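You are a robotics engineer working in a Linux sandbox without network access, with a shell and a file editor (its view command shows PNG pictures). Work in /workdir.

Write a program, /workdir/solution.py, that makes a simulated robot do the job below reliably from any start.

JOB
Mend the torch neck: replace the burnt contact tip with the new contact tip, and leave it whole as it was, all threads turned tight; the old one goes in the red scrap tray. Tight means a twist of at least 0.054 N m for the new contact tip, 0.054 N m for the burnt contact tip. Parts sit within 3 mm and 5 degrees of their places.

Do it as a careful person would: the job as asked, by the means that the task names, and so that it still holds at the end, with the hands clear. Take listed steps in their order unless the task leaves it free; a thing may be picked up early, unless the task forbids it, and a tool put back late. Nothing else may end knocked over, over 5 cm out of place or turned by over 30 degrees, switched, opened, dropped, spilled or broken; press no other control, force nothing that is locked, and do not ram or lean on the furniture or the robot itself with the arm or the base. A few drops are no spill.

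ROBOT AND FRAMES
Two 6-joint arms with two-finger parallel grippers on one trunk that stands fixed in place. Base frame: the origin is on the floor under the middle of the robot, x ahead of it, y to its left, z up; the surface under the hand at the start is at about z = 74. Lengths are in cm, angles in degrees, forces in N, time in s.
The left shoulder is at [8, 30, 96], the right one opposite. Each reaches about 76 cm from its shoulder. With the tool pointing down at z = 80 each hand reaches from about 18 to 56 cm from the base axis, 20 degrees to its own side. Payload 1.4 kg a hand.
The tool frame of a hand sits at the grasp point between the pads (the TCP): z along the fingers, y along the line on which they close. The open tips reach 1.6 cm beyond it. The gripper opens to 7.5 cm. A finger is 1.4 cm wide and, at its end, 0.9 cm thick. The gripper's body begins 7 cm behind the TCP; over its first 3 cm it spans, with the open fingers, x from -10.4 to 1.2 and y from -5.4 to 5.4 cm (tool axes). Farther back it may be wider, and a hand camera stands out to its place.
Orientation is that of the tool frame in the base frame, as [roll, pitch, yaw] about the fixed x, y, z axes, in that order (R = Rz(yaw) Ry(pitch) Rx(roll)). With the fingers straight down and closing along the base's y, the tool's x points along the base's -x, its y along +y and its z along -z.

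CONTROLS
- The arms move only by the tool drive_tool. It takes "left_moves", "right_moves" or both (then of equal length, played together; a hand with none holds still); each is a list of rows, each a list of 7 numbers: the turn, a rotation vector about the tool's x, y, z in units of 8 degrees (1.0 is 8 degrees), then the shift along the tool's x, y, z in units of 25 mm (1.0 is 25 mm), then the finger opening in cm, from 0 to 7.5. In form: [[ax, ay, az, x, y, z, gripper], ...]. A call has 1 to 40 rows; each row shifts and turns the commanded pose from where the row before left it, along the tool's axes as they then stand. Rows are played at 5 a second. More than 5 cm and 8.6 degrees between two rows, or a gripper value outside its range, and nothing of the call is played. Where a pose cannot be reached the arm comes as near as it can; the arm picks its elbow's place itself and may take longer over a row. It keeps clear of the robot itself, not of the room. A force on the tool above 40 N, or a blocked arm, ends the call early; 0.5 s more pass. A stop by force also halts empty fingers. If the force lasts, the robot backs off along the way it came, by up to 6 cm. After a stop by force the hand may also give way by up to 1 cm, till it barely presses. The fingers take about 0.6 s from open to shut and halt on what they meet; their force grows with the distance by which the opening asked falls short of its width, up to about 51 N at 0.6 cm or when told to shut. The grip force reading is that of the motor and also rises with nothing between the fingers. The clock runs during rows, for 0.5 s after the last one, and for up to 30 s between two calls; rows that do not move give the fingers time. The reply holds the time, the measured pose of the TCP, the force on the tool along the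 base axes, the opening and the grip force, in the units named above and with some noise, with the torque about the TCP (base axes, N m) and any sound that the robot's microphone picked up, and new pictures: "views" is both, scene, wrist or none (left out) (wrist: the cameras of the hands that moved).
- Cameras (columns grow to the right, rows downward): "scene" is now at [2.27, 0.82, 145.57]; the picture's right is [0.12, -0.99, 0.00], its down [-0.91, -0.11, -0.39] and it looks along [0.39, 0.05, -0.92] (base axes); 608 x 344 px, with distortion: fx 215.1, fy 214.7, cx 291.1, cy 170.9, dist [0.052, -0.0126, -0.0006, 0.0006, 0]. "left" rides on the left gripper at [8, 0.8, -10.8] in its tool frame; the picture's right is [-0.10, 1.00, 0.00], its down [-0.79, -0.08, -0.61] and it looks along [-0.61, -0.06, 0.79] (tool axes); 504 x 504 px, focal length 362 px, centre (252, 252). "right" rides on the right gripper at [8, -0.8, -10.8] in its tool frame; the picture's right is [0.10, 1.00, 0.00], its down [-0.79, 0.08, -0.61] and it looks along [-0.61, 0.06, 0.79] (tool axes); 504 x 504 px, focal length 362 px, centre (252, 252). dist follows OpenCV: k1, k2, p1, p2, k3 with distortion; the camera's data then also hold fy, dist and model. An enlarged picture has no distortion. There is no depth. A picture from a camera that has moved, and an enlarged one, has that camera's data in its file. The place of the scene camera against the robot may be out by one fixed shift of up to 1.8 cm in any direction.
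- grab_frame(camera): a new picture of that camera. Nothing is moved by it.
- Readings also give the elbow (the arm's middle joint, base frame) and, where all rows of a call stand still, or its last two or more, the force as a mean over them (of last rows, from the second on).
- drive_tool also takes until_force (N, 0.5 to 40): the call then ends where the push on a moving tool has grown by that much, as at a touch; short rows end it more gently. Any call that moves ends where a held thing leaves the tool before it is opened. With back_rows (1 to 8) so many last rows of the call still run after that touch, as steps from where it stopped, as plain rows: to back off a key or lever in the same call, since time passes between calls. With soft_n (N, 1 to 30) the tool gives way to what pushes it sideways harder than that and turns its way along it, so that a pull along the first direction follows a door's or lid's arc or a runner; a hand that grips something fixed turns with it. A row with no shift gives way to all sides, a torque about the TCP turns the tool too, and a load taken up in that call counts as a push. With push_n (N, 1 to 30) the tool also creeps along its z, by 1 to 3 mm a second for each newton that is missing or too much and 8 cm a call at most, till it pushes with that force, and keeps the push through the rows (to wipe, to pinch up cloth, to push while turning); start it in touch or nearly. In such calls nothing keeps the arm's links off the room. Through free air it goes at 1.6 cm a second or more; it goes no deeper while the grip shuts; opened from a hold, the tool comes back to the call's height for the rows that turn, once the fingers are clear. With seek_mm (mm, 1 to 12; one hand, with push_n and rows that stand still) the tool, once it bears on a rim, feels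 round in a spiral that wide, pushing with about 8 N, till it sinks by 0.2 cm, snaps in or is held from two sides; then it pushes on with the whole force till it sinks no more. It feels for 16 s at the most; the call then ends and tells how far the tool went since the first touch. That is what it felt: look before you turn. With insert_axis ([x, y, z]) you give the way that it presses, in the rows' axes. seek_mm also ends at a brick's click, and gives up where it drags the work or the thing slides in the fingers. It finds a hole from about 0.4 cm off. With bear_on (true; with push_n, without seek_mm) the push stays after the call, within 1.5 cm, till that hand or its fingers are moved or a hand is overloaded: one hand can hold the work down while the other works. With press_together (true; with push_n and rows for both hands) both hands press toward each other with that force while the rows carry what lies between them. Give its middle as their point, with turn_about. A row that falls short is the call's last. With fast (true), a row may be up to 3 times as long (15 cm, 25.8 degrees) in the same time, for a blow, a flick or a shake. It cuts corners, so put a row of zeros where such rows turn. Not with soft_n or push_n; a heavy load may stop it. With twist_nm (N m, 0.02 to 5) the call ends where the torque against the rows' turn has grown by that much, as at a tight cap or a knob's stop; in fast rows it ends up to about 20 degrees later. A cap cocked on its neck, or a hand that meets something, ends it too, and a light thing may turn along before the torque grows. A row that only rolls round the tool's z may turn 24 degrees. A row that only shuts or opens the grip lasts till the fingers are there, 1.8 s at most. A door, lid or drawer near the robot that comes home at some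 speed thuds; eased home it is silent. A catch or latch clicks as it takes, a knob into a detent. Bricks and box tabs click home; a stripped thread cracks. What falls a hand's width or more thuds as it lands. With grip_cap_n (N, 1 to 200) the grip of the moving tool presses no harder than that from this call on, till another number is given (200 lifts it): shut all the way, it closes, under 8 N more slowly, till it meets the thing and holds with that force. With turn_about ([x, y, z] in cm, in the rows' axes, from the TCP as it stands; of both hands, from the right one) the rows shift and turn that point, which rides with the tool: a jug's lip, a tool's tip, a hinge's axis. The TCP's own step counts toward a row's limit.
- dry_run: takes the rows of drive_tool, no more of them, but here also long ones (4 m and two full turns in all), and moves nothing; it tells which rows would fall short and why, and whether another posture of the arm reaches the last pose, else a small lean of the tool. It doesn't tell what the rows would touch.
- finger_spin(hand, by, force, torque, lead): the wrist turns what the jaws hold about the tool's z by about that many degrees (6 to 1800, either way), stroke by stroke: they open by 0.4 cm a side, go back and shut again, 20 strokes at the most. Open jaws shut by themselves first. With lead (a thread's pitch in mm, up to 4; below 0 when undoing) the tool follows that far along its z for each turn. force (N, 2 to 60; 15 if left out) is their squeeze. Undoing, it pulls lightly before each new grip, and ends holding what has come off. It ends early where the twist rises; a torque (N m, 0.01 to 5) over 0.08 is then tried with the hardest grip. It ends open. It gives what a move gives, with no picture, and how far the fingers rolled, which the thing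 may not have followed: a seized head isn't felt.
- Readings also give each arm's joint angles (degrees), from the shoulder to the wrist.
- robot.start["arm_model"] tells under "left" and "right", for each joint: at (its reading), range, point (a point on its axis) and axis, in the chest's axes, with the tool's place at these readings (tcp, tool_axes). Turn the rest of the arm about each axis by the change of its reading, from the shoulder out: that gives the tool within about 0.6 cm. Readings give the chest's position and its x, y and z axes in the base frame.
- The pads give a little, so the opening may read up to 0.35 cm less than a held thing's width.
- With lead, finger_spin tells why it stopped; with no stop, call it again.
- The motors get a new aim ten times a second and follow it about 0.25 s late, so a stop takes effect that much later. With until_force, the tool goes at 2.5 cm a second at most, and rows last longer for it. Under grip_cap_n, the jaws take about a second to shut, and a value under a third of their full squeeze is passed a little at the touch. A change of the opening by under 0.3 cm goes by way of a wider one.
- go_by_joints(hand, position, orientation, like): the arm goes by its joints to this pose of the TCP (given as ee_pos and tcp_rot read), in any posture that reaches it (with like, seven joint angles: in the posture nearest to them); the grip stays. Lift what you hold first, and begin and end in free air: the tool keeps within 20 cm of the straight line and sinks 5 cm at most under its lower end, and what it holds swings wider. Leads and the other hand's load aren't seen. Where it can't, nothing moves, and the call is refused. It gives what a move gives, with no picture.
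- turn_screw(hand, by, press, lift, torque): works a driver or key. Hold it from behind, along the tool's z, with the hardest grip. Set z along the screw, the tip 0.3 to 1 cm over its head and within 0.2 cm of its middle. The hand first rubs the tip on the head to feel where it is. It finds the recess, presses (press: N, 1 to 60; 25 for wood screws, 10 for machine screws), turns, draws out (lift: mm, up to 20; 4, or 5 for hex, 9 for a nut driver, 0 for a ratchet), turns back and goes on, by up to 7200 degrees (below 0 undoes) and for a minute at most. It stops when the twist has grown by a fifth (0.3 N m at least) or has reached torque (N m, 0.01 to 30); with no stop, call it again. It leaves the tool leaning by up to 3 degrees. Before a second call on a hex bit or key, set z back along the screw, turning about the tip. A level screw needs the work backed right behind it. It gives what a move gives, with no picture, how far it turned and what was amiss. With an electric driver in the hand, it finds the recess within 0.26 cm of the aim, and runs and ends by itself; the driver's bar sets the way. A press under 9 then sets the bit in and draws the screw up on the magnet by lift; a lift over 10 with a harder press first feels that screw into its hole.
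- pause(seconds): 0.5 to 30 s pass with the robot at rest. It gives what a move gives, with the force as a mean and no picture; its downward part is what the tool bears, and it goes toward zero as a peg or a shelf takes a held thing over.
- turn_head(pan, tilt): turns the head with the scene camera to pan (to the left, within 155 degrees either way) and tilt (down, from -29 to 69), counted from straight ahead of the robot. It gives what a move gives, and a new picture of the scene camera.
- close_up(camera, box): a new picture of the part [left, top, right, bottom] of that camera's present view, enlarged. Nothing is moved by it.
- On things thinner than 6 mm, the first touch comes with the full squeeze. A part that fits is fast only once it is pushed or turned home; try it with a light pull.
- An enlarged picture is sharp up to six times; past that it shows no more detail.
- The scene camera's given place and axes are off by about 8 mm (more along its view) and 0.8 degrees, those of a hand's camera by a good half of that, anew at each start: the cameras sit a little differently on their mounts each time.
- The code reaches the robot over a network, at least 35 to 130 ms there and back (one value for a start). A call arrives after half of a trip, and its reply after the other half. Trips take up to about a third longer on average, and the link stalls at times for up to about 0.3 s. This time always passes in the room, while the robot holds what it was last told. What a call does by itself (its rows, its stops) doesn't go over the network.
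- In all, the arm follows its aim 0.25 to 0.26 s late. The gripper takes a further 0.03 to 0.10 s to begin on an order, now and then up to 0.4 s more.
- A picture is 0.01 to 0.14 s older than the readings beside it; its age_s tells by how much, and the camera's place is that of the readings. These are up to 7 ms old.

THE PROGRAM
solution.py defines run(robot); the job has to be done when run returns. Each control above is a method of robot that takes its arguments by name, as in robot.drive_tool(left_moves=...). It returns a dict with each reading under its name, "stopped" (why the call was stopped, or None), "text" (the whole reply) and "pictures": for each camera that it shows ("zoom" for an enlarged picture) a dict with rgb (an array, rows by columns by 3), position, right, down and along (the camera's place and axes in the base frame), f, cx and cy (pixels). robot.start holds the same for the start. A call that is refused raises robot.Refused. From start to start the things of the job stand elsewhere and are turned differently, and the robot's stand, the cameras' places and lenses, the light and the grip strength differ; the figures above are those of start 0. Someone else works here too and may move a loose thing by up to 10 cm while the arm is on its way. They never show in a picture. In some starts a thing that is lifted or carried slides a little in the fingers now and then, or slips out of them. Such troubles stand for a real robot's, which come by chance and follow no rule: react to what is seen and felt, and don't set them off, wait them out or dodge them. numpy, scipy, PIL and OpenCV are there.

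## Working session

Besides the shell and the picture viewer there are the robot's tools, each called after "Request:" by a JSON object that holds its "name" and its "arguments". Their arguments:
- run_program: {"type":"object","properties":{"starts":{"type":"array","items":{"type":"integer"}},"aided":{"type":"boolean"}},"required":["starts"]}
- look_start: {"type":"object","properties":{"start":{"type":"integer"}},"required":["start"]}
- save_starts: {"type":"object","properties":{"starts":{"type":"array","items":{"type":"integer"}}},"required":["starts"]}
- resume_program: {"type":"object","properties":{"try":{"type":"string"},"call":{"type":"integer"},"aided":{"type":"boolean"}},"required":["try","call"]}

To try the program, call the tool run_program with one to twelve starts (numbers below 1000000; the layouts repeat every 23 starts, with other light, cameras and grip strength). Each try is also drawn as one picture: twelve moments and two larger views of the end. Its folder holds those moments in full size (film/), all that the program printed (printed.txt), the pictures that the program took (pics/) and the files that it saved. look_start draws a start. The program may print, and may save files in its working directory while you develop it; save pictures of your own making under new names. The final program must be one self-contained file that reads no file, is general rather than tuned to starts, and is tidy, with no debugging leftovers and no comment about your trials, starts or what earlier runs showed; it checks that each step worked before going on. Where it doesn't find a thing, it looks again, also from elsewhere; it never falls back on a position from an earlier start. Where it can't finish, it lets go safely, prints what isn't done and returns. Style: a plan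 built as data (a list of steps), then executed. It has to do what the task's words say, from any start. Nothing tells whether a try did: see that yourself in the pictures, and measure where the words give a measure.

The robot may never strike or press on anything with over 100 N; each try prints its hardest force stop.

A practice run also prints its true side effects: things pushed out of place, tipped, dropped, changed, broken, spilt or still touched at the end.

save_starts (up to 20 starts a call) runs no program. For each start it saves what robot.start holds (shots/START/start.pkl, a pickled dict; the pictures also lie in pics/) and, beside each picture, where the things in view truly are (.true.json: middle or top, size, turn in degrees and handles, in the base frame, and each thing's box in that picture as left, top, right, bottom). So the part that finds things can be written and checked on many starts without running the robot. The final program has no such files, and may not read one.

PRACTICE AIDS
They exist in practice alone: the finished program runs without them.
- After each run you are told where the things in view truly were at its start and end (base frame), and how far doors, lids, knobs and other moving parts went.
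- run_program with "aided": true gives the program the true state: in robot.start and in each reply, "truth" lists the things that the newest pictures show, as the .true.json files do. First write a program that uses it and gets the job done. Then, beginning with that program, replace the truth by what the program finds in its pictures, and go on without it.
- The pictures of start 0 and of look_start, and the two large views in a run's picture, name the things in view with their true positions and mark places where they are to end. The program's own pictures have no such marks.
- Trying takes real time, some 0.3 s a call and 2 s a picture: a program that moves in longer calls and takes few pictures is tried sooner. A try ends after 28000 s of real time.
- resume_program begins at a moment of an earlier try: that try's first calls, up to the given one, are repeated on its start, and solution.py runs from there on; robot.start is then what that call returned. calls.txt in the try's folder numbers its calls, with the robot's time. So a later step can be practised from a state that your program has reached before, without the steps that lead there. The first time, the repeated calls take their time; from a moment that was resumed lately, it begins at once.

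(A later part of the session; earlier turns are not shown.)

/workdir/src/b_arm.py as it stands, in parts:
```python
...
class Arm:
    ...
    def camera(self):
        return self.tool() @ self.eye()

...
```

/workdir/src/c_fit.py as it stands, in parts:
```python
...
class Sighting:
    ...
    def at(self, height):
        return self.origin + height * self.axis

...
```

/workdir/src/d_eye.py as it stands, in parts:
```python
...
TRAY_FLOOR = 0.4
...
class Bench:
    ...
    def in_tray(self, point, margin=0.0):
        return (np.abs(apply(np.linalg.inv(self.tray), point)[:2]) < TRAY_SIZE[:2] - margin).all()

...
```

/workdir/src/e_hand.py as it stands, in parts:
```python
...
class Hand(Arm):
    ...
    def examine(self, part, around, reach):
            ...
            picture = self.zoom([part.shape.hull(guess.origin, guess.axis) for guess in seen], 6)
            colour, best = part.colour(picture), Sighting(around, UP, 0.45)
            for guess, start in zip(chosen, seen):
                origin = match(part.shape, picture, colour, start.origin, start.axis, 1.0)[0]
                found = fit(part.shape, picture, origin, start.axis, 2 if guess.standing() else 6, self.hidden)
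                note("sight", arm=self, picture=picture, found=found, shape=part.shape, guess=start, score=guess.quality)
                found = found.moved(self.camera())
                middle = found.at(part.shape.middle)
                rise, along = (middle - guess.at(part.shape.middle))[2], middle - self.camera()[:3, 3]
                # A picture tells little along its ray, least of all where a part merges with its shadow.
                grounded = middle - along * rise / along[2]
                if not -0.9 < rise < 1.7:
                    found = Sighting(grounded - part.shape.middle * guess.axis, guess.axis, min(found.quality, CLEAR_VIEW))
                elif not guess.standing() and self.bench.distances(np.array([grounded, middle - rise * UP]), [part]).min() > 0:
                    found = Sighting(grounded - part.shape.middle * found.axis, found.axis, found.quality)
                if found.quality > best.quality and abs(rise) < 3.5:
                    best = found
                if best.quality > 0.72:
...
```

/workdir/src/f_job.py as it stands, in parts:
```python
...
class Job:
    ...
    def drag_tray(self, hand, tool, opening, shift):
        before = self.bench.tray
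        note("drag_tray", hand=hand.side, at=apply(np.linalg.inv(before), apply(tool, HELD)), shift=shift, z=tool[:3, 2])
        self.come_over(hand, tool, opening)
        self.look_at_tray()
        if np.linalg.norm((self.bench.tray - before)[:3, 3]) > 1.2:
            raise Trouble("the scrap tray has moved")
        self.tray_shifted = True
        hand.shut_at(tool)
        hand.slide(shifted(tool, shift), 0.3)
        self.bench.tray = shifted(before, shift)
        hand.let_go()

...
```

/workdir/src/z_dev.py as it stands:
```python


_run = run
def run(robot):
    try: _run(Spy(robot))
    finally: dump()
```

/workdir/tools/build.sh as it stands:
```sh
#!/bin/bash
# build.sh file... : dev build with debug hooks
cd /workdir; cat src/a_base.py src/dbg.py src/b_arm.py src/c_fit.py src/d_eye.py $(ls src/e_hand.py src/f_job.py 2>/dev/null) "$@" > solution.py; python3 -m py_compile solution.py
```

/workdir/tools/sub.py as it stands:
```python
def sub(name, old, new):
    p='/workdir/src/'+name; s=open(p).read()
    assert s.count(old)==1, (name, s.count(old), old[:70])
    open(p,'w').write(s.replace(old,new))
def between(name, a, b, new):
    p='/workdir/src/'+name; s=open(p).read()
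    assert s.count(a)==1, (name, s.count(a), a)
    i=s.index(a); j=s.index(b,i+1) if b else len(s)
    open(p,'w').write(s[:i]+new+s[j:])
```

```bash
cd /workdir; for s in 315 331; do echo "== $s"; grep -n -E "drag|HOOK|TROUBLE|TRUE|STEP" runs/063_start$s/log.txt | cut -c1-200 | sed -n '/HOOK dropped/,$p' | head -70; done
```

```text
== 315
95:HOOK dropped by tray [38.42  1.3  74.  ]
101:#105 t164 STEP name=drop
107:#109 t173 TROUBLE what=there is no way to grip the nozzle where it is
113:#116 t186 STEP name=make room to grip a cramped part
115:#119 t194 drag name=nozzle hand=left middle=[37.61  1.98 75.24] shift=[-5.75 -3.99  0.  ] opening=5.9 z=[ 0.25 -0.61 -0.75] y=[0.97 0.14 0.21] axis=[-0.7   0.71  0.  ]
146:#163   TRUE gas nozzle [39.6, 0.5, 75.2] tilt 90 yaw -157.0
147:#163   TRUE red scrap tray [43.2, 8.7, 75.4] tilt 0 yaw -135.0
148:#164   TRUE gas nozzle [35.2, -3.3, 75.2] tilt 90 yaw -167.0
149:#167 t277 STEP name=drop
165:#188   TRUE gas nozzle [35.1, -3.5, 76.7] tilt 91 yaw -164.0
166:#189   TRUE gas nozzle [34.4, -2.0, 81.3] tilt 90 yaw -167.0
168:HOOK fetched nozzle after 1
169:#191   TRUE gas nozzle [43.7, 7.2, 84.1] tilt 55 yaw 105.0
171:#193   TRUE gas nozzle [43.9, 6.8, 79.1] tilt 56 yaw 105.0
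172:#194   TRUE gas nozzle [40.4, 8.8, 75.6] tilt 90 yaw -19.0
173:HOOK dropped in tray [42.7   8.81 74.4 ]
179:#202 t348 STEP name=drop
193:#212 t367 TROUBLE what=there is no way to grip the nozzle where it is
199:#216 t376 STEP name=make room to grip a cramped part
207:#225 t395 drag name=nozzle hand=right middle=[38.77 10.56 75.24] shift=[3.39 2.13 0.  ] opening=0 z=[ 0.56 -0.31 -0.77] y=[0.48 0.88 0.  ] axis=[0.31 0.95 0.01]
213:#236   TRUE gas nozzle [40.6, 8.5, 75.7] tilt 90 yaw -19.0
214:#236   TRUE red scrap tray [43.3, 8.5, 75.4] tilt 0 yaw -133.0
215:#237 t437 STEP name=drop
237:#263 t497 TROUBLE what=there is no way to grip the nozzle where it is
243:#267 t506 STEP name=make room to grip a cramped part
256:#279 t532 drag name=nozzle hand=right middle=[39.11 10.4  75.24] shift=[-3.33 -2.22  0.  ] opening=0 z=[ 0.16  0.14 -0.98] y=[0.74 0.64 0.21] axis=[0.28 0.96 0.05]
259:#283 t552 drag_look by=[ 0.12 -0.44  0.  ]
261:#288   TRUE gas nozzle [39.5, 8.4, 75.6] tilt 90 yaw -27.0
262:#288   TRUE red scrap tray [43.1, 8.5, 75.4] tilt 0 yaw -133.0
263:#290   TRUE gas nozzle [38.8, 8.1, 75.6] tilt 90 yaw -27.0
264:#290   TRUE red scrap tray [42.4, 8.2, 75.4] tilt 0 yaw -133.0
265:#291 t568 STEP name=drop
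278:#302 t594 TROUBLE what=there is no way to grip the nozzle where it is
284:#306 t604 STEP name=make room to grip a cramped part
297:#318 t630 drag name=nozzle hand=right middle=[37.3   9.82 75.24] shift=[-4.96 -4.94  0.  ] opening=0 z=[ 0.29  0.37 -0.88] y=[-0.79  0.61  0.  ] axis=[0.42 0.91 0.01]
300:#327   TRUE gas nozzle [38.2, 7.8, 75.6] tilt 90 yaw -32.0
301:#327   TRUE red scrap tray [41.9, 7.9, 75.4] tilt 0 yaw -133.0
302:#329   TRUE gas nozzle [37.7, 8.3, 75.6] tilt 90 yaw -43.0
303:#329   TRUE red scrap tray [41.6, 8.1, 75.4] tilt 0 yaw -134.0
304:#330 t666 STEP name=drop
314:#340 t692 TROUBLE what=there is no way to grip the nozzle where it is
320:#344 t701 STEP name=make room to grip a cramped part
325:#352 t721 drag name=nozzle hand=right middle=[36.32  9.76 75.65] shift=[-3.51 -1.91  0.  ] opening=0 z=[ 0.47 -0.06 -0.88] y=[0.12 0.99 0.  ] axis=[ 0.66  0.75 -0.  ]
328:#360   TRUE gas nozzle [37.5, 8.2, 75.6] tilt 90 yaw -43.0
329:#362   TRUE gas nozzle [37.7, 8.3, 75.6] tilt 90 yaw -32.0
330:#362   TRUE red scrap tray [41.4, 8.1, 75.4] tilt 0 yaw -135.0
331:#363 t756 STEP name=drop
341:#373 t784 TROUBLE what=there is no way to grip the nozzle where it is
347:#377 t794 STEP name=make room to grip a cramped part
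355:#386 t814 drag name=nozzle hand=right middle=[35.95  9.76 75.24] shift=[-3.16 -2.45  0.  ] opening=0 z=[ 0.15  0.14 -0.98] y=[0.71 0.67 0.21] axis=[0.53 0.85 0.02]
361:#397   TRUE gas nozzle [37.5, 8.2, 75.6] tilt 90 yaw -33.0
362:#399   TRUE gas nozzle [37.0, 8.0, 75.6] tilt 90 yaw -33.0
363:#399   TRUE red scrap tray [40.8, 7.8, 75.4] tilt 0 yaw -135.0
364:#400 t851 STEP name=drop
377:#411 t879 TROUBLE what=there is no way to grip the nozzle where it is
383:#415 t889 STEP name=make room to grip a cramped part
391:#424 t909 drag name=nozzle hand=left middle=[35.57  9.28 75.74] shift=[-5.58 -4.23  0.  ] opening=0 z=[ 0.  0. -1.] y=[-0.69  0.73  0.  ] axis=[0.54 0.84 0.02]
395:#429 t936 drag_look by=[ 0.39  0.12 -0.5 ]
397:#436   TRUE gas nozzle [36.7, 8.0, 75.6] tilt 90 yaw -45.0
398:#438   TRUE gas nozzle [36.0, 8.8, 75.6] tilt 90 yaw -49.0
399:#438   TRUE red scrap tray [40.0, 8.4, 75.4] tilt 0 yaw -139.0
400:#439 t957 STEP name=drop
421:#464 t1007 TROUBLE what=there is no way to grip the nozzle where it is
427:#468 t1016 STEP name=make room to grip a cramped part
443:#491 t1060 drag name=nozzle hand=left middle=[35.23 10.24 75.24] shift=[3.68 1.57 0.  ] opening=0 z=[ 0.  0. -1.] y=[ 0.7  -0.72  0.  ] axis=[ 0.73  0.68 -0.09]
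448:#495 t1086 drag_look by=[-0.13 -0.48  0.  ]
450:#502   TRUE gas nozzle [36.6, 8.2, 75.6] tilt 90 yaw -45.0
451:#502   TRUE red scrap tray [40.7, 8.0, 75.4] tilt 0 yaw -135.0
452:#503   TRUE gas nozzle [36.9, 7.9, 75.7] tilt 90 yaw -45.0
453:#503 t1103 STEP name=drop
== 331
91:HOOK dropped by tray [35.51  9.   74.  ]
97:#102 t155 STEP name=drop
103:#106 t163 TROUBLE what=there is no way to grip the new tip where it is
109:#110 t172 STEP name=make room to grip a cramped part
111:#113 t180 drag_tray hand=right at=[-6.3  0.   2.2] shift=[0.56 3.15 0.  ] z=[ 0.26 -0.   -0.97]
115:#121   TRUE red scrap tray [35.3, 18.4, 75.4] tilt 0 yaw -91.0
116:#124 t211 STEP name=drop
123:#129 t226 TROUBLE what=there is no way to grip the new tip where it is
129:#133 t236 STEP name=make room to grip a cramped part
132:#136 t243 drag name=new tip hand=right middle=[37.52  8.69 74.59] shift=[-1.24 -6.89  0.  ] opening=2.7 z=[ 0.47  0.   -0.88] y=[-0.01  1.    0.  ] axis=[ 1.   -0.   -0.03]
137:#140 t254 drag_look by=[0.06 0.08 0.  ]
139:#146   TRUE new contact tip [36.5, 1.4, 74.6] tilt 90 yaw 90.0
140:#149 t275 STEP name=drop
147:#154 t288 TROUBLE what=there is no way to grip the new tip where it is
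153:#158 t296 STEP name=make room to grip a cramped part
155:#161 t302 drag name=new tip hand=right middle=[36.17  2.31 74.59] shift=[0.61 3.95 0.  ] opening=2.8 z=[ 0.47 -0.03 -0.88] y=[0.06 1.   0.  ] axis=[ 1.    0.02 -0.02]
160:#165 t316 drag_look by=[0.09 0.06 0.  ]
162:#174   TRUE new contact tip [37.5, 4.7, 74.6] tilt 89 yaw 80.0
163:#177 t339 STEP name=drop
175:#188   TRUE new contact tip [35.1, 11.1, 74.6] tilt 90 yaw 94.0
177:#189 t363 TROUBLE what=the new tip is not where it was
183:#196 t377 STEP name=drop
189:#200 t384 TROUBLE what=there is no way to grip the new tip where it is
195:#204 t394 STEP name=make room to grip a cramped part
197:#207 t401 drag name=new tip hand=left middle=[34.64 12.18 74.59] shift=[3.99 0.34 0.  ] opening=0 z=[ 0.  0. -1.] y=[ 1.   -0.03  0.  ] axis=[ 1.    0.09 -0.02]
228:#249   TRUE new contact tip [38.1, 11.0, 74.6] tilt 90 yaw 89.0
229:#251   TRUE new contact tip [39.2, 11.0, 74.6] tilt 90 yaw 89.0
230:#252 t495 STEP name=drop
240:#264 t526 TROUBLE what=there is no way to grip the new tip where it is
246:#268 t534 STEP name=make room to grip a cramped part
252:#278 t558 STEP name=drop
263:#290 t606 TROUBLE what=there is no way to grip the new tip where it is
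269:#294 t615 STEP name=make room to grip a cramped part
274:#304 t638 STEP name=drop
285:#316 t686 TROUBLE what=there is no way to grip the new tip where it is
291:#320 t695 STEP name=make room to grip a cramped part
297:#330 t719 STEP name=drop
308:#342 t768 TROUBLE what=there is no way to grip the new tip where it is
314:#346 t777 STEP name=make room to grip a cramped part
320:#356 t800 STEP name=drop
331:#368 t848 TROUBLE what=there is no way to grip the new tip where it is
337:#372 t857 STEP name=make room to grip a cramped part
343:#382 t881 STEP name=draw the hands clear
```

```bash
cd /workdir; sed -n 155,178p runs/063_start331/log.txt | cut -c1-220; sed -n '185,190p' runs/063_start331/calls.txt | cut -c1-260; cat src/dbg.py
```

```text
#161 t302 drag name=new tip hand=right middle=[36.17  2.31 74.59] shift=[0.61 3.95 0.  ] opening=2.8 z=[ 0.47 -0.03 -0.88] y=[0.06 1.   0.  ] axis=[ 1.    0.02 -0.02]
#163 t316 arrived off=0.49
#165 t316 sight TIP q0.43 s0.87 room [37.42  2.38 74.93] [-57.3  -0.7] tool [2.15 0.66 8.57] [50.8 -4.3]
#165 t316 sight TIP q0.33 s0.85 room [35.3   2.35 73.04] [-1.6  0. ] tool [4.9  0.51 9.26] [-25.2  -0.6]
#165 t316 sight TIP q0.87 s0.81 room [33.55  2.34 75.01] [57.2  0.7] tool [5.52 0.37 6.71] [-49.5   4.3]
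#165 t316 drag_look by=[0.09 0.06 0.  ]
#172 t328 settle miss=[-0.12 -0.1  -0.11 -1.35 -1.41 -0.22] tries=3
#174   TRUE new contact tip [37.5, 4.7, 74.6] tilt 89 yaw 80.0
#177 t339 STEP name=drop
#178 t346 arrived off=0.35
#179 t346 overview
#179 t346 tray tray=[35.   19.25 90.  ] score=0.831767201423645
#179 t346 survey name=nozzle likely=[(array([50.88, -9.69, 74.  ]), array([0., 0., 1.]), np.float64(0.92)), (array([35.86,  5.35, 74.  ]), array([0., 0., 1.]), np.float64(0.43))]
#179 t346 survey name=new tip likely=[(array([34.96,  5.72, 74.59]), array([ 0.99, -0.1 ,  0.  ]), np.float64(0.77)), (array([51.58, -9.82, 74.  ]), array([0., 0., 1.]), np.float64(0.42))]
#182 t354 sight TIP q0.85 s0.88 room [34.63  5.66 74.84] [57.2 -3.9] tool [-7.31  2.38  8.15] [-35.3 -45.1]
#182 t354 grip name=new tip fallback=right yaw=-52 lean=15
#184 t359 arrived off=0.32
#186 t359 sight TIP q0.40 s0.92 room [35.64  5.87 73.66] [ 1.5 -2.8] tool [1.82 0.25 9.45] [-16.6  -3. ]
#186 t359 sight TIP q0.45 s0.85 room [38.27  5.63 74.66] [-56.8   4. ] tool [-0.99  0.2   9.18] [53.3 -0.2]
#186 t359 sight TIP q0.88 s0.82 room [34.45  5.9  74.98] [57.1 -4.1] tool [2.62 0.18 7.86] [-54.6   0.1]
#188   TRUE new contact tip [35.1, 11.1, 74.6] tilt 90 yaw 94.0
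#189 t363 sight TIP q0.00 s0.00 room [34.68  5.9  74.7 ] [57.1 -4.1] tool [ 1.79 -0.21  3.87] [-54.8  -0.4]
#189 t363 TROUBLE what=the new tip is not where it was
#195 t377 arrived off=0.27
185 359.2 s grab_frame
186 359.3 s close_up
187 360.7 s go_by_joints
188 363.1 s drive_tool
189 363.1 s close_up
190 364.9 s pause

import pickle, atexit, traceback
np.set_printoptions(precision=2, suppress=True, linewidth=180)
LOG = []
LOGF = open("log.txt", "w")
def log(*a):
    print(*a, file=LOGF, flush=True)
def dump():
    pickle.dump(LOG, open("log.pkl", "wb"))
def note(kind, **k):
    arm = k.pop("arm", None)
    if arm is not None:
        k.update(side=arm.side, q=arm.q.copy(), slack=arm.slack.copy(), errors=arm.errors.copy(), opening=arm.opening, camera=arm.camera(), eye=arm.eye(), t=arm.reply["t"])
    for n in list(k):
        if isinstance(k[n], Sighting): k[n] = (k[n].origin, k[n].axis, k[n].quality)
        if isinstance(k[n], Shape): k[n] = [a for a, b in globals().items() if b is k[n]][0]
    if "picture" in k:
        k["picture"] = dict(k["picture"]); k["picture"]["rgb"] = cv2.imencode(".png", k["picture"]["rgb"], [cv2.IMWRITE_PNG_COMPRESSION, 1])[1]
    if "what" in k: k["what"] = str(k["what"])
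    k["kind"] = kind; k["call"] = CALLS[0]; LOG.append(k)
    if kind == "sight":
        f = Sighting(*k["found"]); w = f.moved(k["camera"]); h = f.moved(k["eye"])
        log(f"#{CALLS[0]} t{k['t']:.0f} sight {k['shape']} q{f.quality:.2f} s{k['score']:.2f} room", w.origin, np.degrees(w.axis[:2]).round(1), "tool", h.origin, np.degrees(h.axis[:2]).round(1))
    elif kind == "calibrate":
        log("calibrate", k["errors"], "rms %.2f" % np.sqrt(np.mean(k["rest"] ** 2)))
    elif kind == "finger":
        log("finger", k["opening"], k["ray"], np.array(k["widths"]))
    else:
        log(f"#{CALLS[0]} t{CALLS[1]:.0f}", kind, *[f"{a}={b}" for a, b in k.items() if a not in ("kind", "call", "picture", "q", "slack", "errors", "camera", "eye", "side")])
CALLS = [0, 0]
SEEN = {}
def watch(things):
    for t in things:
        if "centre" in t and ("tip" in t["name"] or "nozzle" in t["name"] or "tray" in t["name"]):
            now = np.r_[t["centre"], t["tilt"] / 10]
            if t["name"] not in SEEN or np.abs(now - SEEN[t["name"]]).max() > 0.15:
                SEEN[t["name"]] = now; log(f"#{CALLS[0]}   TRUE", t["name"], t["centre"], "tilt", t["tilt"], "yaw", t["yaw"])
class Spy:
    def __init__(s, robot):
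        s._r = robot; s.start = robot.start; s.Refused = robot.Refused
    def __getattr__(s, name):
        f = getattr(s._r, name)
        def g(**k):
            r = f(**k); CALLS[0] += 1; CALLS[1] = r.get("t", CALLS[1])
            if r.get("truth"): watch(r["truth"])
            if name not in ("close_up", "grab_frame"):
                odd = [l for l in r["text"].split("\n") if not l.startswith(("t:", "left_", "right_", "chest", "head", "right joints", "left joints"))]
                LOG.append(dict(kind="call", call=CALLS[0], name=name, args=k, reply={a: b for a, b in r.items() if a not in ("pictures", "text", "truth")}))
                if odd or r["stopped"]: log(f"#{CALLS[0]} !!", name, r["stopped"], odd)
            return r
        return g
def state(arm, tag=""):
    T = arm.tool()
    log(f"#{CALLS[0]} t{arm.reply['t']:.0f} {tag}", T[:3, 3], "lag", (arm.q - arm.aim).round(1) if arm.aim is not None else None, "f", arm.force, "m", arm.moment, "o", arm.opening, arm.reply[arm.side + "_grasp_force"])
def truth(r, name):
    for t in r.get("truth", []):
        if t["name"] == name and "centre" in t: return np.array(t["centre"])
```

```bash
cd /workdir; for f in runs/06[0-3]_start*/log.txt; do grep -H -c -E "not where it was|did not close|can't be brought" $f; done | grep -v ":0" ; echo; grep -h -E "TROUBLE" runs/06[0-3]_start*/log.txt | sed 's/.*what=//' | sort | uniq -c | sort -rn
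```

```text
runs/060_start314/log.txt:2
runs/060_start321/log.txt:1
runs/060_start329/log.txt:1
runs/061_start315/log.txt:1
runs/062_start315/log.txt:3
runs/062_start322/log.txt:1
runs/062_start324/log.txt:1
runs/062_start327/log.txt:1
runs/063_start324/log.txt:1
runs/063_start331/log.txt:1

    135 there is no way to grip the new tip where it is
     40 there is no way to grip the nozzle where it is
     26 no place to drop
     17 the nozzle is not where it seems to be
     15 the scrap tray has moved
     15 the right arm stopped: out of reach
      7 the nozzle is not to be seen
      5 the new tip is not where it was
      4 the fingers did not close on the new tip
      3 the nozzle is not where it was
      1 the right arm stopped: stopped in row 7 (right hand): the held thing left the tool; the commanded pose is now the measured one
      1 the right arm stopped: stopped in row 16 (right hand): the held thing left the tool; the commanded pose is now the measured one
      1 the left arm stopped: stopped in row 8 (left hand): the held thing left the tool; the commanded pose is now the measured one
      1 the fingers can't be brought round the nozzle
      1 a place is out of the right arm's reach
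      1 a place is out of the left arm's reach
```

```bash
cd /workdir; for f in runs/062_start322 runs/062_start324 runs/062_start327 runs/063_start324; do echo "== $f"; grep -B9 -E "not where it was|did not close" $f/log.txt | cut -c1-170; done
```

```text
== runs/062_start322
#113 t182 survey name=new tip likely=[(array([29.6 ,  8.12, 74.59]), array([-0., -1.,  0.]), np.float64(0.84)), (array([ 37.62, -14.76,  74.59]), array([ 0.95, -0.31,  0.
#113 t182 STEP name=make room to grip a cramped part
#116 t188 sight TIP q0.88 s0.93 room [29.29  8.34 75.03] [  0.6 -57.3] tool [-11.35   1.68   8.03] [ 47.1 -32.6]
#116 t188 drag name=new tip hand=right middle=[29.53  6.31 74.59] shift=[ 3.52 -9.36  3.6 ] opening=4.9 z=[ 0.44  0.47 -0.77] y=[-0.73  0.69  0.  ] axis=[ 0.01 -1.    0.0
#118 t204 arrived off=0.71
#120 t204 sight TIP q0.86 s0.95 room [29.23  8.51 75.  ] [  0.1 -57.3] tool [2.69 2.83 8.26] [ 32.3 -39.5]
#120 t204 drag_look by=[0.04 0.25 0.  ]
#122   TRUE new contact tip [27.4, -1.0, 74.6] tilt 90 yaw 152.0
#127 t215 settle miss=[-0.46  0.18 -0.14  0.78 -0.43  0.04] tries=3
#128 t220 TROUBLE what=the fingers did not close on the new tip
== runs/062_start324
#147 t258 STEP name=make room to grip a cramped part
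#150 t262 sight TIP q0.91 s0.76 room [40.65 22.2  74.7 ] [-0.6 57.3] tool [-8.89 -1.75  8.75] [10.1 56.4]
#150 t262 drag name=new tip hand=left middle=[40.77 24.57 74.59] shift=[6.03 3.56 0.  ] opening=2.7 z=[-0.21 -0.01 -0.98] y=[-0.98 -0.03  0.21] axis=[-0.01  1.    0.02]
#152 t275 arrived off=0.07
#154 t275 sight TIP q0.41 s0.89 room [40.56 26.19 74.84] [ -0.3 -57.3] tool [-2.05 -1.63  9.07] [57.3  2. ]
#154 t275 sight TIP q0.86 s0.87 room [40.54 22.13 74.82] [ 0.1 57.3] tool [ 2.   -1.51  9.12] [-57.3  -1.7]
#154 t275 drag_look by=[-0.24  0.05  0.  ]
#156   TRUE new contact tip [42.0, 34.1, 74.6] tilt 90 yaw -180.0
#159 t284 settle miss=[-0.05  0.15  0.09  0.54  1.64 -0.42] tries=2
#160 t287 TROUBLE what=the fingers did not close on the new tip
== runs/062_start327
#206 t405 tray tray=[32.   16.25 90.  ] score=0.8318309783935547
#206 t405 survey name=nozzle likely=[(array([ 40.87, -12.  ,  74.  ]), array([0., 0., 1.]), np.float64(0.95))]
#206 t405 survey name=new tip likely=[(array([36.16,  0.71, 74.59]), array([-0., -1.,  0.]), np.float64(0.83)), (array([ 43.85, -13.42,  74.59]), array([-0.87,  0.5 ,  0.
#209 t411 sight TIP q0.85 s0.89 room [36.48  0.91 74.65] [ -0.8 -57.3] tool [-10.8    1.92   8.86] [ 40. -41.]
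#209 t411 grip name=new tip fallback=right yaw=45 lean=15
#211 t417 arrived off=0.29
#213 t417 sight TIP q0.88 s0.90 room [36.44  0.94 74.72] [ -0.5 -57.3] tool [-1.75 -0.12  9.58] [55.   0.1]
#215   TRUE new contact tip [27.4, 1.7, 74.6] tilt 90 yaw 12.0
#216 t420 sight TIP q0.00 s0.00 room [36.44  1.06 74.56] [ -0.5 -57.3] tool [-2.54  0.29  5.36] [55.2 -0.6]
#216 t420 TROUBLE what=the new tip is not where it was
== runs/063_start324
#203 t342 sight HOLDER q0.80 s0.78 room [45.19  5.91 84.43] [ 0.2 -0.7] tool [ 0.89  0.2  10.45] [-21.4  -0.4]
calibrate [-0.38 -0.35  0.35 -0.35  1.07  1.7   0.29  0.26 -0.06 -0.16 -0.09  0.29 -0.22  0.13 -0.28 -0.14 -0.66  0.01] rms 0.60
#206 t345 sight HOLDER q0.80 s0.77 room [45.08  5.99 84.41] [ 0.1 -0.7] tool [0.52 0.21 9.83] [-19.3  -0.8]
calibrate [-0.37 -0.45  0.35 -0.33  1.11  1.69  0.34  0.28 -0.05 -0.16 -0.09  0.29 -0.19  0.14 -0.27 -0.13 -0.64  0.01] rms 0.57
#208 t354 arrived off=0.33
#210 t354 sight TIP q0.51 s0.82 room [33.88 25.68 75.16] [-14.6 -55.1] tool [-1.21 -0.49  9.51] [39.8 -1.4]
#210 t354 sight TIP q0.93 s0.76 room [32.93 22.11 75.32] [14.7 55.4] tool [ 1.53 -0.58  7.03] [-44.2   1.4]
#213 t358 sight TIP q0.83 s0.76 room [32.73 22.23 75.26] [14.4 55.4] tool [2.42 0.09 1.93] [-44.3   0.4]
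#215 t361 sight TIP q0.44 s0.23 room [32.75 22.46 75.19] [14.7 55.4] tool [1.69 0.2  0.06] [-44.6  -0. ]
#215 t361 TROUBLE what=the new tip is not where it was
```

```bash
cd /workdir; grep -m3 -E "neck|tray " runs/063_start315/log.txt | cut -c1-200;  sed -n 173,262p runs/063_start315/log.txt | cut -c1-190
```

```text
#0 t0 STEP name=find the torch neck and the scrap tray
#1   TRUE red scrap tray [42.7, 8.2, 75.4] tilt 0 yaw -135.0
#6 t10 neck neck=[ 35.63 -11.43  84.4 ] score=0.8404698920249939
HOOK dropped in tray [42.7   8.81 74.4 ]
#201 t348 arrived off=0.29
#202 t348 overview
#202 t348 tray tray=[42.5   9.75 45.  ] score=0.4834393858909607
#202 t348 survey name=nozzle likely=[(array([38.56,  6.86, 75.24]), array([0.31, 0.95, 0.  ]), np.float64(0.91))]
#202 t348 survey name=new tip likely=[(array([ 36.45, -16.28,  74.  ]), array([0., 0., 1.]), np.float64(0.76))]
#202 t348 STEP name=drop
#203 t348 overview
#203 t348 tray tray=[42.5   9.75 45.  ] score=0.4832601547241211
#203 t348 survey name=nozzle likely=[(array([38.57,  6.86, 75.24]), array([0.31, 0.95, 0.  ]), np.float64(0.91))]
#203 t348 survey name=new tip likely=[(array([ 36.45, -16.28,  74.  ]), array([0., 0., 1.]), np.float64(0.76))]
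#206 t355 sight NOZZLE q0.57 s0.78 room [37.92  7.03 75.9 ] [18.6 54. ] tool [-5.79 -0.42  8.11] [-53.4  20.5]
#206 t355 sight NOZZLE q0.33 s0.72 room [39.83 12.82 75.76] [-17.9 -54.4] tool [-11.45   1.83   8.19] [ 53.2 -21.3]
#206 t355 sight NOZZLE q0.20 s0.65 room [38.84 10.15 72.47] [-0.7 -0. ] tool [-8.8   0.89 11.51] [1.  0.2]
#209 t360 sight NOZZLE q0.34 s0.82 room [38.85  6.16 74.01] [25.7 50.9] tool [-10.06  -3.99  10.2 ] [-1.9 57. ]
#209 t360 sight NOZZLE q0.27 s0.72 room [42.35 11.57 72.58] [-23.7 -52.2] tool [-10.98   2.39  11.61] [ -0.4 -57.3]
#209 t360 sight NOZZLE q0.16 s0.35 room [38.36 10.39 73.01] [-0.1 -1. ] tool [-7.85 -0.35 11.2 ] [-0. -1.]
#212 t367 sight NOZZLE q0.71 s0.93 room [37.91  6.82 75.64] [17.3 54.6] tool [-6.97  3.69  8.85] [-34.5 -45.8]
#212 t367 sight NOZZLE q0.37 s0.80 room [39.86 13.44 75.73] [-22.2 -51.5] tool [-11.24  -1.74   8.83] [29.1 48.2]
#212 t367 sight NOZZLE q0.13 s0.42 room [38.73 10.06 72.44] [-0.6 -0.5] tool [-9.15  1.19 12.09] [ 0.3 -0.2]
#212 t367 TROUBLE what=there is no way to grip the nozzle where it is
#215 t376 arrived off=0.26
#216 t376 overview
#216 t376 tray tray=[42.5   9.75 45.  ] score=0.48307669162750244
#216 t376 survey name=nozzle likely=[(array([38.57,  6.84, 75.24]), array([0.31, 0.95, 0.  ]), np.float64(0.92))]
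#216 t376 survey name=new tip likely=[(array([ 36.45, -16.28,  74.  ]), array([0., 0., 1.]), np.float64(0.76))]
#216 t376 STEP name=make room to grip a cramped part
#219 t383 sight NOZZLE q0.53 s0.78 room [37.95  7.18 75.93] [18.8 53.8] tool [-6.03 -0.18  7.91] [-53.4  20.3]
#219 t383 sight NOZZLE q0.32 s0.72 room [39.96 12.87 75.19] [-19.5 -53. ] tool [-11.68   1.95   8.55] [ 53.2 -19.3]
#219 t383 sight NOZZLE q0.19 s0.65 room [38.68  9.64 73.2 ] [-1.9  2.1] tool [-8.41  0.86 10.59] [0.4 2.5]
#222 t388 sight NOZZLE q0.35 s0.82 room [38.58  6.12 74.06] [23.9 51.9] tool [-9.78 -3.95 10.29] [ 0.1 57.1]
#222 t388 sight NOZZLE q0.31 s0.72 room [39.21 12.73 75.77] [-15.4 -55.1] tool [-7.57  2.31  8.58] [ -9.2 -56.5]
#222 t388 sight NOZZLE q0.12 s0.36 room [37.95 10.32 73.27] [0.4 0. ] tool [-7.45 -0.4  11.08] [-0.1  0.1]
#225 t395 sight NOZZLE q0.73 s0.91 room [37.98  6.88 75.68] [17.5 54.5] tool [-7.18  2.92  8.12] [-34.2 -45.9]
#225 t395 drag name=nozzle hand=right middle=[38.77 10.56 75.24] shift=[3.39 2.13 0.  ] opening=0 z=[ 0.56 -0.31 -0.77] y=[0.48 0.88 0.  ] axis=[0.31 0.95 0.01]
#227 t420 arrived off=0.98
#229 t420 sight NOZZLE q0.35 s0.67 room [42.94  4.36 73.03] [33.  46.8] tool [-2.59  0.1  15.29] [-3.5 56.9]
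#229 t420 sight NOZZLE q0.44 s0.61 room [44.71 10.3  74.22] [-31.2 -47.7] tool [-2.41  6.14 13.48] [  7.9 -56.7]
#229 t420 sight NOZZLE q0.21 s0.28 room [39.91  8.91 72.02] [ 0.6 -0.1] tool [ 1.75  2.65 12.92] [-37.3  -0.5]
#233 t428 settle miss=[-0.16  0.08  0.   -0.67 -1.59  0.08] tries=1
#236   TRUE gas nozzle [40.6, 8.5, 75.7] tilt 90 yaw -19.0
#236   TRUE red scrap tray [43.3, 8.5, 75.4] tilt 0 yaw -133.0
#237 t437 STEP name=drop
#238 t445 arrived off=0.32
#239 t445 overview
#239 t445 tray tray=[42.5  9.5 45. ] score=0.4774108827114105
#239 t445 survey name=nozzle likely=[(array([38.77,  6.56, 75.24]), array([0.31, 0.95, 0.  ]), np.float64(0.93))]
#239 t445 survey name=new tip likely=[(array([ 36.45, -16.28,  74.  ]), array([0., 0., 1.]), np.float64(0.76))]
#242 t452 sight NOZZLE q0.51 s0.77 room [38.2   7.03 75.92] [19.2 53.6] tool [-6.03 -0.33  8.06] [-53.3  20.2]
#242 t452 sight NOZZLE q0.32 s0.71 room [40.09 12.71 75.33] [-17.4 -54.3] tool [-11.58   1.91   8.58] [ 52.7 -22. ]
#242 t452 sight NOZZLE q0.20 s0.62 room [39.59 10.84 71.35] [-0.3  0. ] tool [-9.87  1.1  12.58] [ 0.8 -0.1]
#245 t457 sight NOZZLE q0.33 s0.48 room [42.97 12.94 71.36] [ -7.7 -56.7] tool [-10.49   3.83  13.35] [-17.  -54.6]
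#245 t457 sight NOZZLE q0.51 s0.48 room [40.43  6.45 72.3 ] [25.9 51.1] tool [-10.93  -3.12  12.37] [-1.9 57.3]
#245 t457 sight NOZZLE q0.25 s0.42 room [38.34 10.6  73.59] [-0.4  1.1] tool [-7.29 -0.23 11.1 ] [0.8 1.1]
#248 t464 sight NOZZLE q0.62 s0.66 room [38.3   7.37 75.59] [18.7 54.1] tool [-7.36  2.67  8.6 ] [-33.5 -46.4]
#248 t464 sight NOZZLE q0.59 s0.64 room [39.86 12.43 75.58] [-15.6 -55.1] tool [-10.6   -1.51   8.63] [36.1 44.5]
#248 t464 sight NOZZLE q0.13 s0.47 room [39.04  8.81 72.89] [0.6 0.5] tool [-8.12  1.25 11.3 ] [-0.  -1.1]
#251 t471 sight NOZZLE q0.21 s0.54 room [39.82  9.83 70.19] [ 0.7 -1. ] tool [ 0.57 19.27 23.26] [-1.2 -0.3]
#251 t471 sight NOZZLE q0.56 s0.49 room [37.6   6.41 75.88] [16.4 54.9] tool [ 0.24 15.21 17.57] [20.7 53.4]
#251 t471 sight NOZZLE q0.41 s0.48 room [39.15 11.43 75.94] [-17.5 -54.6] tool [ 2.09 20.13 17.51] [-19.7 -53.8]
#256 t482 sight NOZZLE q0.60 s0.66 room [37.98  7.31 75.97] [19.  53.4] tool [-20.86  14.65  17.77] [-44.2  35.3]
#256 t482 sight NOZZLE q0.31 s0.63 room [40.17 13.53 74.5 ] [-16.5 -54.2] tool [-25.99  18.78  19.29] [ 42.5 -37.3]
#256 t482 sight NOZZLE q0.25 s0.56 room [40.08 11.67 71.37] [-2.8  1.2] tool [-24.91  17.22  22.41] [1.4 2.8]
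#263 t497 sight NOZZLE q0.84 s0.81 room [38.17  6.42 75.9 ] [17.1 54.7] tool [ -8.31 -11.94  17.13] [-35.6 -44.9]
#263 t497 TROUBLE what=there is no way to grip the nozzle where it is
#266 t506 arrived off=0.32
#267 t506 overview
#267 t506 tray tray=[42.5  9.5 45. ] score=0.4790371060371399
#267 t506 survey name=nozzle likely=[(array([38.78,  6.57, 75.24]), array([0.31, 0.95, 0.  ]), np.float64(0.92))]
#267 t506 survey name=new tip likely=[(array([ 36.45, -16.28,  74.  ]), array([0., 0., 1.]), np.float64(0.76))]
#267 t506 STEP name=make room to grip a cramped part
#270 t512 sight NOZZLE q0.52 s0.77 room [38.14  6.94 75.93] [18.8 53.8] tool [-5.51 -0.23  8.09] [-53.2  20.7]
#270 t512 sight NOZZLE q0.37 s0.72 room [40.02 12.58 75.57] [-18.  -54.3] tool [-11.02   2.     8.4 ] [ 53.  -21.6]
#270 t512 sight NOZZLE q0.21 s0.65 room [38.59  9.46 73.02] [ 0.3 -0.1] tool [-7.74  1.08 10.97] [ 0.3 -0.6]
#273 t518 sight NOZZLE q0.33 s0.50 room [40.37 13.49 74.75] [ -9.2 -56.5] tool [-7.88  3.47  9.5 ] [-15.7 -55.1]
#273 t518 sight NOZZLE q0.43 s0.49 room [37.17  8.43 76.13] [36.2 44.2] tool [-7.13 -2.47  8.12] [-14.   55.4]
#273 t518 sight NOZZLE q0.25 s0.42 room [38.85 10.07 72.69] [1.  0.9] tool [-7.97 -0.26 11.56] [-0.4  1.2]
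#276 t524 sight NOZZLE q0.61 s0.69 room [38.48  7.62 75.58] [13.7 55.4] tool [-7.79  2.51  8.95] [-37.5 -43. ]
#276 t524 sight NOZZLE q0.40 s0.67 room [38.16 14.73 73.43] [ -4.4 -57.1] tool [-13.8   -1.29  11.1 ] [44.2 36.4]
#276 t524 sight NOZZLE q0.15 s0.47 room [39.27  8.63 73.33] [0.6 0.7] tool [-8.18  1.3  11.21] [ 0.2 -1.4]
#279 t532 sight NOZZLE q0.21 s0.55 room [39.63  9.82 70.39] [ 1.2 -1.4] tool [ 0.54 18.91 23.15] [-1.4 -0. ]
#279 t532 sight NOZZLE q0.66 s0.51 room [37.83  6.84 75.57] [16.  54.9] tool [ 0.17 15.5  17.95] [21.1 53.2]
#279 t532 sight NOZZLE q0.44 s0.50 room [39.39 12.16 75.83] [-18.2 -54.3] tool [ 2.2  20.65 17.73] [-18.9 -54. ]
#279 t532 drag name=nozzle hand=right middle=[39.11 10.4  75.24] shift=[-3.33 -2.22  0.  ] opening=0 z=[ 0.16  0.14 -0.98] y=[0.74 0.64 0.21] axis=[0.28 0.96 0.05]
#281 t552 arrived off=0.36
#283 t552 sight NOZZLE q0.78 s0.96 room [38.11  6.82 75.68] [17.  54.7] tool [-1.   -9.86  6.4 ] [30.7 47.5]
#283 t552 drag_look by=[ 0.12 -0.44  0.  ]
#287 t560 settle miss=[ 0.06  0.16 -0.01  0.33  0.28  0.03] tries=1
#288   TRUE gas nozzle [39.5, 8.4, 75.6] tilt 90 yaw -27.0
#288   TRUE red scrap tray [43.1, 8.5, 75.4] tilt 0 yaw -133.0
```

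```bash
cd /workdir; python3 - <<'E'
import sys; sys.path.insert(0,'tools')
from sub import sub
sub('f_job.py', "if np.linalg.norm((self.bench.tray - before)[:3, 3]) > 1.2:", "if np.linalg.norm((self.bench.tray - before)[:3, 3]) > 2.5:")
sub('e_hand.py', """                rise, along = (middle - guess.at(part.shape.middle))[2], middle - self.camera()[:3, 3]
""", """                rise = (middle - guess.at(part.shape.middle))[2] - TRAY_FLOOR * self.bench.in_tray(middle)
                along = middle - self.camera()[:3, 3]
""")
E
bash tools/build.sh src/z_dev.py; cd tmp; timeout 500 python3 smoke.py 2>&1 | tail -3; timeout 500 python3 mock.py 2>&1 | tail -6; cd ..; bash tools/build.sh src/z_dev.py src/z_tray.py
```

```text
attrs {'tolist', 'astype', 'T'}
unused ['state', 'truth'] []
ok
Trouble: the new tip is not to be seen
Done: the new tip is tight, the nozzle is on, and the burnt tip is in the scrap tray.
151 calls
dragged to [-7.52 -8.04 -9.66]
dragged to [ -7.82 -15.51  -9.16]
moved to [-0.63 -5.97 -9.9 ]
```

Request:
{"name": "run_program", "arguments": {"starts": [315,322,329,319,314,321,326,330], "aided": true}}

```text
start 315: the program ran to its end; ended at 396 s after 224 calls; force stops 0; side effects: none; picture: runs/064_start315/film.png
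truly, at the start (base frame, cm): new contact tip middle [37.4, -17.4, 76.1], turned -164.0 degrees; gas nozzle middle [36.7, -12.7, 87.9], turned -135.0 degrees; red scrap tray top [42.7, 8.2, 74.4], turned 45.0 degrees; leaflet middle [54.5, -41.0, 87.3], turned -129.0 degrees; red scrap tray middle [42.7, 8.2, 75.4], turned -135.0 degrees; green plug middle [62.9, 35.6, 74.7], turned -45.0 degrees; black plug middle [67.3, 34.6, 74.7], turned -45.0 degrees; yellow plug middle [68.9, 30.7, 74.7], turned -45.0 degrees; red plug middle [73.3, 29.5, 74.7], turned -45.0 degrees; blue plug middle [74.2, 24.9, 74.7], turned -45.0 degrees
truly, at the end (base frame, cm): new contact tip middle [37.4, -17.4, 76.1], turned -164.0 degrees; gas nozzle middle [28.2, -11.4, 75.3], turned -18.0 degrees; burnt contact tip middle [36.7, -12.7, 88.9], turned -135.0 degrees; red scrap tray top [43.2, 7.8, 74.4], turned 48.0 degrees; leaflet middle [54.5, -41.0, 87.3], turned -129.0 degrees; green plug middle [62.9, 35.6, 74.7], turned -45.0 degrees; red scrap tray middle [43.2, 7.8, 75.4], turned -132.0 degrees; black plug middle [67.3, 34.6, 74.7], turned -45.0 degrees
Trouble: there is no way to grip the nozzle where it is
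Done: the new tip is tight, the nozzle is on, and the burnt tip is in the scrap tray.

start 322: the program ran to its end; ended at 550 s after 247 calls; force stops 0; side effects: none; picture: runs/064_start322/film.png
truly, at the start (base frame, cm): new contact tip middle [52.5, -8.3, 76.1], turned -7.0 degrees; gas nozzle middle [44.9, -8.0, 87.9], turned -90.0 degrees; red scrap tray top [34.4, 11.0, 74.4], turned 90.0 degrees; yellow plug middle [37.0, 45.5, 74.7], turned 0.0 degrees; blue plug middle [44.8, 45.1, 74.7], turned 0.0 degrees; red plug middle [40.9, 47.7, 74.7], turned 0.0 degrees; green plug middle [29.2, 44.7, 74.7], turned 0.0 degrees; black plug middle [33.1, 47.1, 74.7], turned 0.0 degrees; red scrap tray middle [34.4, 11.0, 75.4], turned -90.0 degrees; leaflet middle [66.0, 0.5, 87.3], turned -91.0 degrees
truly, at the end (base frame, cm): new contact tip middle [42.3, 6.6, 74.6], turned 115.0 degrees; gas nozzle middle [37.6, -15.6, 77.4], turned -124.0 degrees; burnt contact tip middle [44.9, -8.0, 88.9], turned -90.0 degrees; red scrap tray top [33.5, 10.6, 74.4], turned 89.0 degrees; green plug middle [29.2, 44.7, 74.7], turned 0.0 degrees; black plug middle [33.1, 47.1, 74.7], turned 0.0 degrees; yellow plug middle [37.0, 45.5, 74.7], turned 0.0 degrees; red plug middle [40.9, 47.7, 74.7], turned 0.0 degrees; blue plug middle [44.8, 45.1, 74.7], turned 0.0 degrees; red scrap tray middle [33.5, 10.6, 75.4], turned -91.0 degrees
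Trouble: the new tip is not where it was
Trouble: there is no way to grip the new tip where it is
Trouble: there is no way to grip the new tip where it is
Trouble: there is no way to grip the new tip where it is
Trouble: there is no way to grip the new tip where it is
Trouble: there is no way to grip the new tip where it is
Trouble: there is no way to grip the new tip where it is
Trouble: there is no way to grip the new tip where it is
Trouble: there is no way to grip the new tip where it is
Trouble: there is no way to grip the new tip where it is
Not done: drop

start 329: the program ran to its end; ended at 849 s after 389 calls; force stops 0; side effects: none; picture: runs/064_start329/film.png
truly, at the start (base frame, cm): new contact tip middle [50.1, -2.1, 76.1], turned -72.0 degrees; gas nozzle middle [39.9, -3.0, 87.9], turned -90.0 degrees; red scrap tray top [29.4, 16.0, 74.4], turned 90.0 degrees; red scrap tray middle [29.4, 16.0, 75.4], turned -90.0 degrees; blue plug middle [39.8, 50.1, 74.7], turned 0.0 degrees; leaflet middle [63.2, -3.0, 87.3], turned -89.0 degrees
truly, at the end (base frame, cm): new contact tip middle [28.6, 2.4, 74.6], turned 159.0 degrees; gas nozzle middle [32.1, -6.9, 77.4], turned -29.0 degrees; burnt contact tip middle [39.9, -3.0, 88.9], turned -90.0 degrees; red scrap tray top [31.2, 18.8, 74.4], turned 90.0 degrees; yellow plug middle [32.0, 50.5, 74.7], turned 0.0 degrees; green plug middle [24.2, 49.7, 74.7], turned 0.0 degrees; black plug middle [28.1, 52.1, 74.7], turned 0.0 degrees; red plug middle [35.9, 52.7, 74.7], turned 0.0 degrees; blue plug middle [39.8, 50.1, 74.7], turned 0.0 degrees; red scrap tray middle [31.2, 18.8, 75.4], turned -90.0 degrees
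Trouble: there is no way to grip the new tip where it is
Trouble: there is no way to grip the new tip where it is
Trouble: a place is out of the left arm's reach
Trouble: there is no way to grip the new tip where it is
Trouble: there is no way to grip the new tip where it is
Trouble: there is no way to grip the new tip where it is
Trouble: there is no way to grip the new tip where it is
Done: the new tip is tight, the nozzle is on, and the burnt tip is in the scrap tray.

start 319: the program ran to its end; ended at 482 s after 251 calls; force stops 0; side effects: none; picture: runs/064_start319/film.png
truly, at the start (base frame, cm): new contact tip middle [56.1, -24.9, 76.1], turned 20.0 degrees; gas nozzle middle [44.9, -13.0, 87.9], turned -90.0 degrees; red scrap tray top [34.4, 6.0, 74.4], turned 90.0 degrees; yellow plug middle [37.0, 40.5, 74.7], turned 0.0 degrees; blue plug middle [44.8, 40.1, 74.7], turned 0.0 degrees; red plug middle [40.9, 42.7, 74.7], turned 0.0 degrees; black plug middle [33.1, 42.1, 74.7], turned 0.0 degrees; green plug middle [29.2, 39.7, 74.7], turned 0.0 degrees; red scrap tray middle [34.4, 6.0, 75.4], turned -90.0 degrees; leaflet middle [67.1, -0.2, 87.3], turned -100.0 degrees
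truly, at the end (base frame, cm): new contact tip middle [46.3, -19.0, 74.6], turned 0.0 degrees; gas nozzle middle [39.0, -19.2, 77.4], turned -140.0 degrees; burnt contact tip middle [44.9, -13.0, 88.9], turned -90.0 degrees; red scrap tray top [34.4, 6.0, 74.4], turned 90.0 degrees; green plug middle [29.2, 39.7, 74.7], turned 0.0 degrees; black plug middle [33.1, 42.1, 74.7], turned 0.0 degrees; yellow plug middle [37.0, 40.5, 74.7], turned 0.0 degrees; red plug middle [40.9, 42.7, 74.7], turned 0.0 degrees; blue plug middle [44.8, 40.1, 74.7], turned 0.0 degrees; red scrap tray middle [34.4, 6.0, 75.4], turned -90.0 degrees
Trouble: there is no way to grip the new tip where it is
Done: the new tip is tight, the nozzle is on, and the burnt tip is in the scrap tray.

start 314: the program ran to its end; ended at 444 s after 251 calls; force stops 0; side effects: none; picture: runs/064_start314/film.png
truly, at the start (base frame, cm): new contact tip middle [43.5, -17.8, 76.1], turned -87.0 degrees; gas nozzle middle [44.9, -13.0, 87.9], turned -90.0 degrees; red scrap tray top [34.4, 6.0, 74.4], turned 90.0 degrees; yellow plug middle [37.0, 40.5, 74.7], turned 0.0 degrees; blue plug middle [44.8, 40.1, 74.7], turned 0.0 degrees; red plug middle [40.9, 42.7, 74.7], turned 0.0 degrees; black plug middle [33.1, 42.1, 74.7], turned 0.0 degrees; green plug middle [29.2, 39.7, 74.7], turned 0.0 degrees; red scrap tray middle [34.4, 6.0, 75.4], turned -90.0 degrees; leaflet middle [64.1, -1.1, 87.3], turned -94.0 degrees
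truly, at the end (base frame, cm): new contact tip middle [43.5, -17.8, 76.1], turned -87.0 degrees; gas nozzle middle [46.7, 8.7, 75.3], turned 137.0 degrees; burnt contact tip middle [44.9, -13.0, 88.9], turned -90.0 degrees; red scrap tray top [35.1, 8.4, 74.4], turned 90.0 degrees; green plug middle [29.2, 39.7, 74.7], turned 0.0 degrees; black plug middle [33.1, 42.1, 74.7], turned 0.0 degrees; yellow plug middle [37.0, 40.5, 74.7], turned 0.0 degrees; red plug middle [40.9, 42.7, 74.7], turned 0.0 degrees; blue plug middle [44.8, 40.1, 74.7], turned 0.0 degrees; red scrap tray middle [35.1, 8.4, 75.4], turned -90.0 degrees
Trouble: there is no way to grip the nozzle where it is
Trouble: there is no way to grip the nozzle where it is
Trouble: the left arm stopped: stopped in row 4 (left hand): the held thing left the tool; the commanded pose is now the measured one
Done: the new tip is tight, the nozzle is on, and the burnt tip is in the scrap tray.

start 321: the program ran to its end; ended at 490 s after 255 calls; force stops 0; side effects: none; picture: runs/064_start321/film.png
truly, at the start (base frame, cm): new contact tip middle [29.3, -5.8, 76.1], turned -14.0 degrees; gas nozzle middle [39.9, -3.0, 87.9], turned -90.0 degrees; red scrap tray top [48.7, -6.0, 74.4], turned 15.0 degrees; blue plug middle [39.8, 50.1, 74.7], turned 0.0 degrees; yellow plug middle [32.0, 50.5, 74.7], turned 0.0 degrees; red plug middle [35.9, 52.7, 74.7], turned 0.0 degrees; black plug middle [28.1, 52.1, 74.7], turned 0.0 degrees; red scrap tray middle [48.7, -6.0, 75.4], turned -165.0 degrees; leaflet middle [72.4, -4.1, 87.3], turned -94.0 degrees
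truly, at the end (base frame, cm): new contact tip middle [33.8, -9.2, 74.6], turned -128.0 degrees; gas nozzle middle [32.0, -15.6, 77.4], turned -85.0 degrees; burnt contact tip middle [39.9, -3.0, 88.9], turned -90.0 degrees; red scrap tray top [51.1, -5.5, 74.4], turned 20.0 degrees; yellow plug middle [32.0, 50.5, 74.7], turned 0.0 degrees; green plug middle [24.2, 49.7, 74.7], turned 0.0 degrees; black plug middle [28.1, 52.1, 74.7], turned 0.0 degrees; blue plug middle [39.8, 50.1, 74.7], turned 0.0 degrees; red plug middle [35.9, 52.7, 74.7], turned 0.0 degrees
Trouble: there is no way to grip the new tip where it is
Trouble: there is no way to grip the new tip where it is
Trouble: the fingers did not close on the new tip
Trouble: there is no way to grip the new tip where it is
Done: the new tip is tight, the nozzle is on, and the burnt tip is in the scrap tray.

start 326: the program ran to its end; ended at 238 s after 133 calls; force stops 0; side effects: none; picture: runs/064_start326/film.png
truly, at the start (base frame, cm): new contact tip middle [51.0, 7.6, 76.1], turned 132.0 degrees; gas nozzle middle [48.0, 1.3, 87.9], turned -45.0 degrees; red scrap tray top [48.2, -10.9, 74.4], turned 83.0 degrees; leaflet middle [62.7, 32.5, 87.3], turned -35.0 degrees; red scrap tray middle [48.2, -10.9, 75.4], turned -97.0 degrees
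truly, at the end (base frame, cm): new contact tip middle [49.7, 15.2, 76.1], turned -161.0 degrees; gas nozzle middle [41.3, 20.3, 77.4], turned -26.0 degrees; burnt contact tip middle [48.0, 1.3, 88.9], turned -45.0 degrees; red scrap tray top [48.2, -10.9, 74.4], turned 83.0 degrees; leaflet middle [62.7, 32.5, 87.3], turned -35.0 degrees; red scrap tray middle [48.2, -10.9, 75.4], turned -97.0 degrees
Trouble: no place to drop
Trouble: no place to drop
Trouble: no place to drop
Trouble: no place to drop
Trouble: no place to drop
Trouble: no place to drop
Trouble: no place to drop
Trouble: no place to drop
Trouble: no place to drop
Trouble: no place to drop
Trouble: no place to drop
Not done: drop

start 330: the program ran to its end; ended at 449 s after 228 calls; force stops 0; side effects: none; picture: runs/064_start330/film.png
truly, at the start (base frame, cm): gas nozzle middle [39.9, 2.0, 87.9], turned -90.0 degrees; red scrap tray top [29.4, 21.0, 74.4], turned 90.0 degrees; red scrap tray middle [29.4, 21.0, 75.4], turned -90.0 degrees; blue plug middle [39.8, 55.1, 74.7], turned 0.0 degrees; yellow plug middle [32.0, 55.5, 74.7], turned 0.0 degrees; red plug middle [35.9, 57.7, 74.7], turned 0.0 degrees; black plug middle [28.1, 57.1, 74.7], turned 0.0 degrees; leaflet middle [67.0, 3.0, 87.3], turned -71.0 degrees
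truly, at the end (base frame, cm): gas nozzle middle [30.1, 4.2, 75.2], turned -2.0 degrees; burnt contact tip middle [39.9, 2.0, 88.9], turned -90.0 degrees; red scrap tray top [29.4, 21.0, 74.4], turned 90.0 degrees; green plug middle [24.2, 54.7, 74.7], turned 0.0 degrees; yellow plug middle [32.0, 55.5, 74.7], turned 0.0 degrees; black plug middle [28.1, 57.1, 74.7], turned 0.0 degrees; blue plug middle [39.8, 55.1, 74.7], turned 0.0 degrees; red scrap tray middle [29.4, 21.0, 75.4], turned -90.0 degrees; red plug middle [35.9, 57.7, 74.7], turned 0.0 degrees
Trouble: there is no way to grip the nozzle where it is
Trouble: there is no way to grip the nozzle where it is
Done: the new tip is tight, the nozzle is on, and the burnt tip is in the scrap tray.
```

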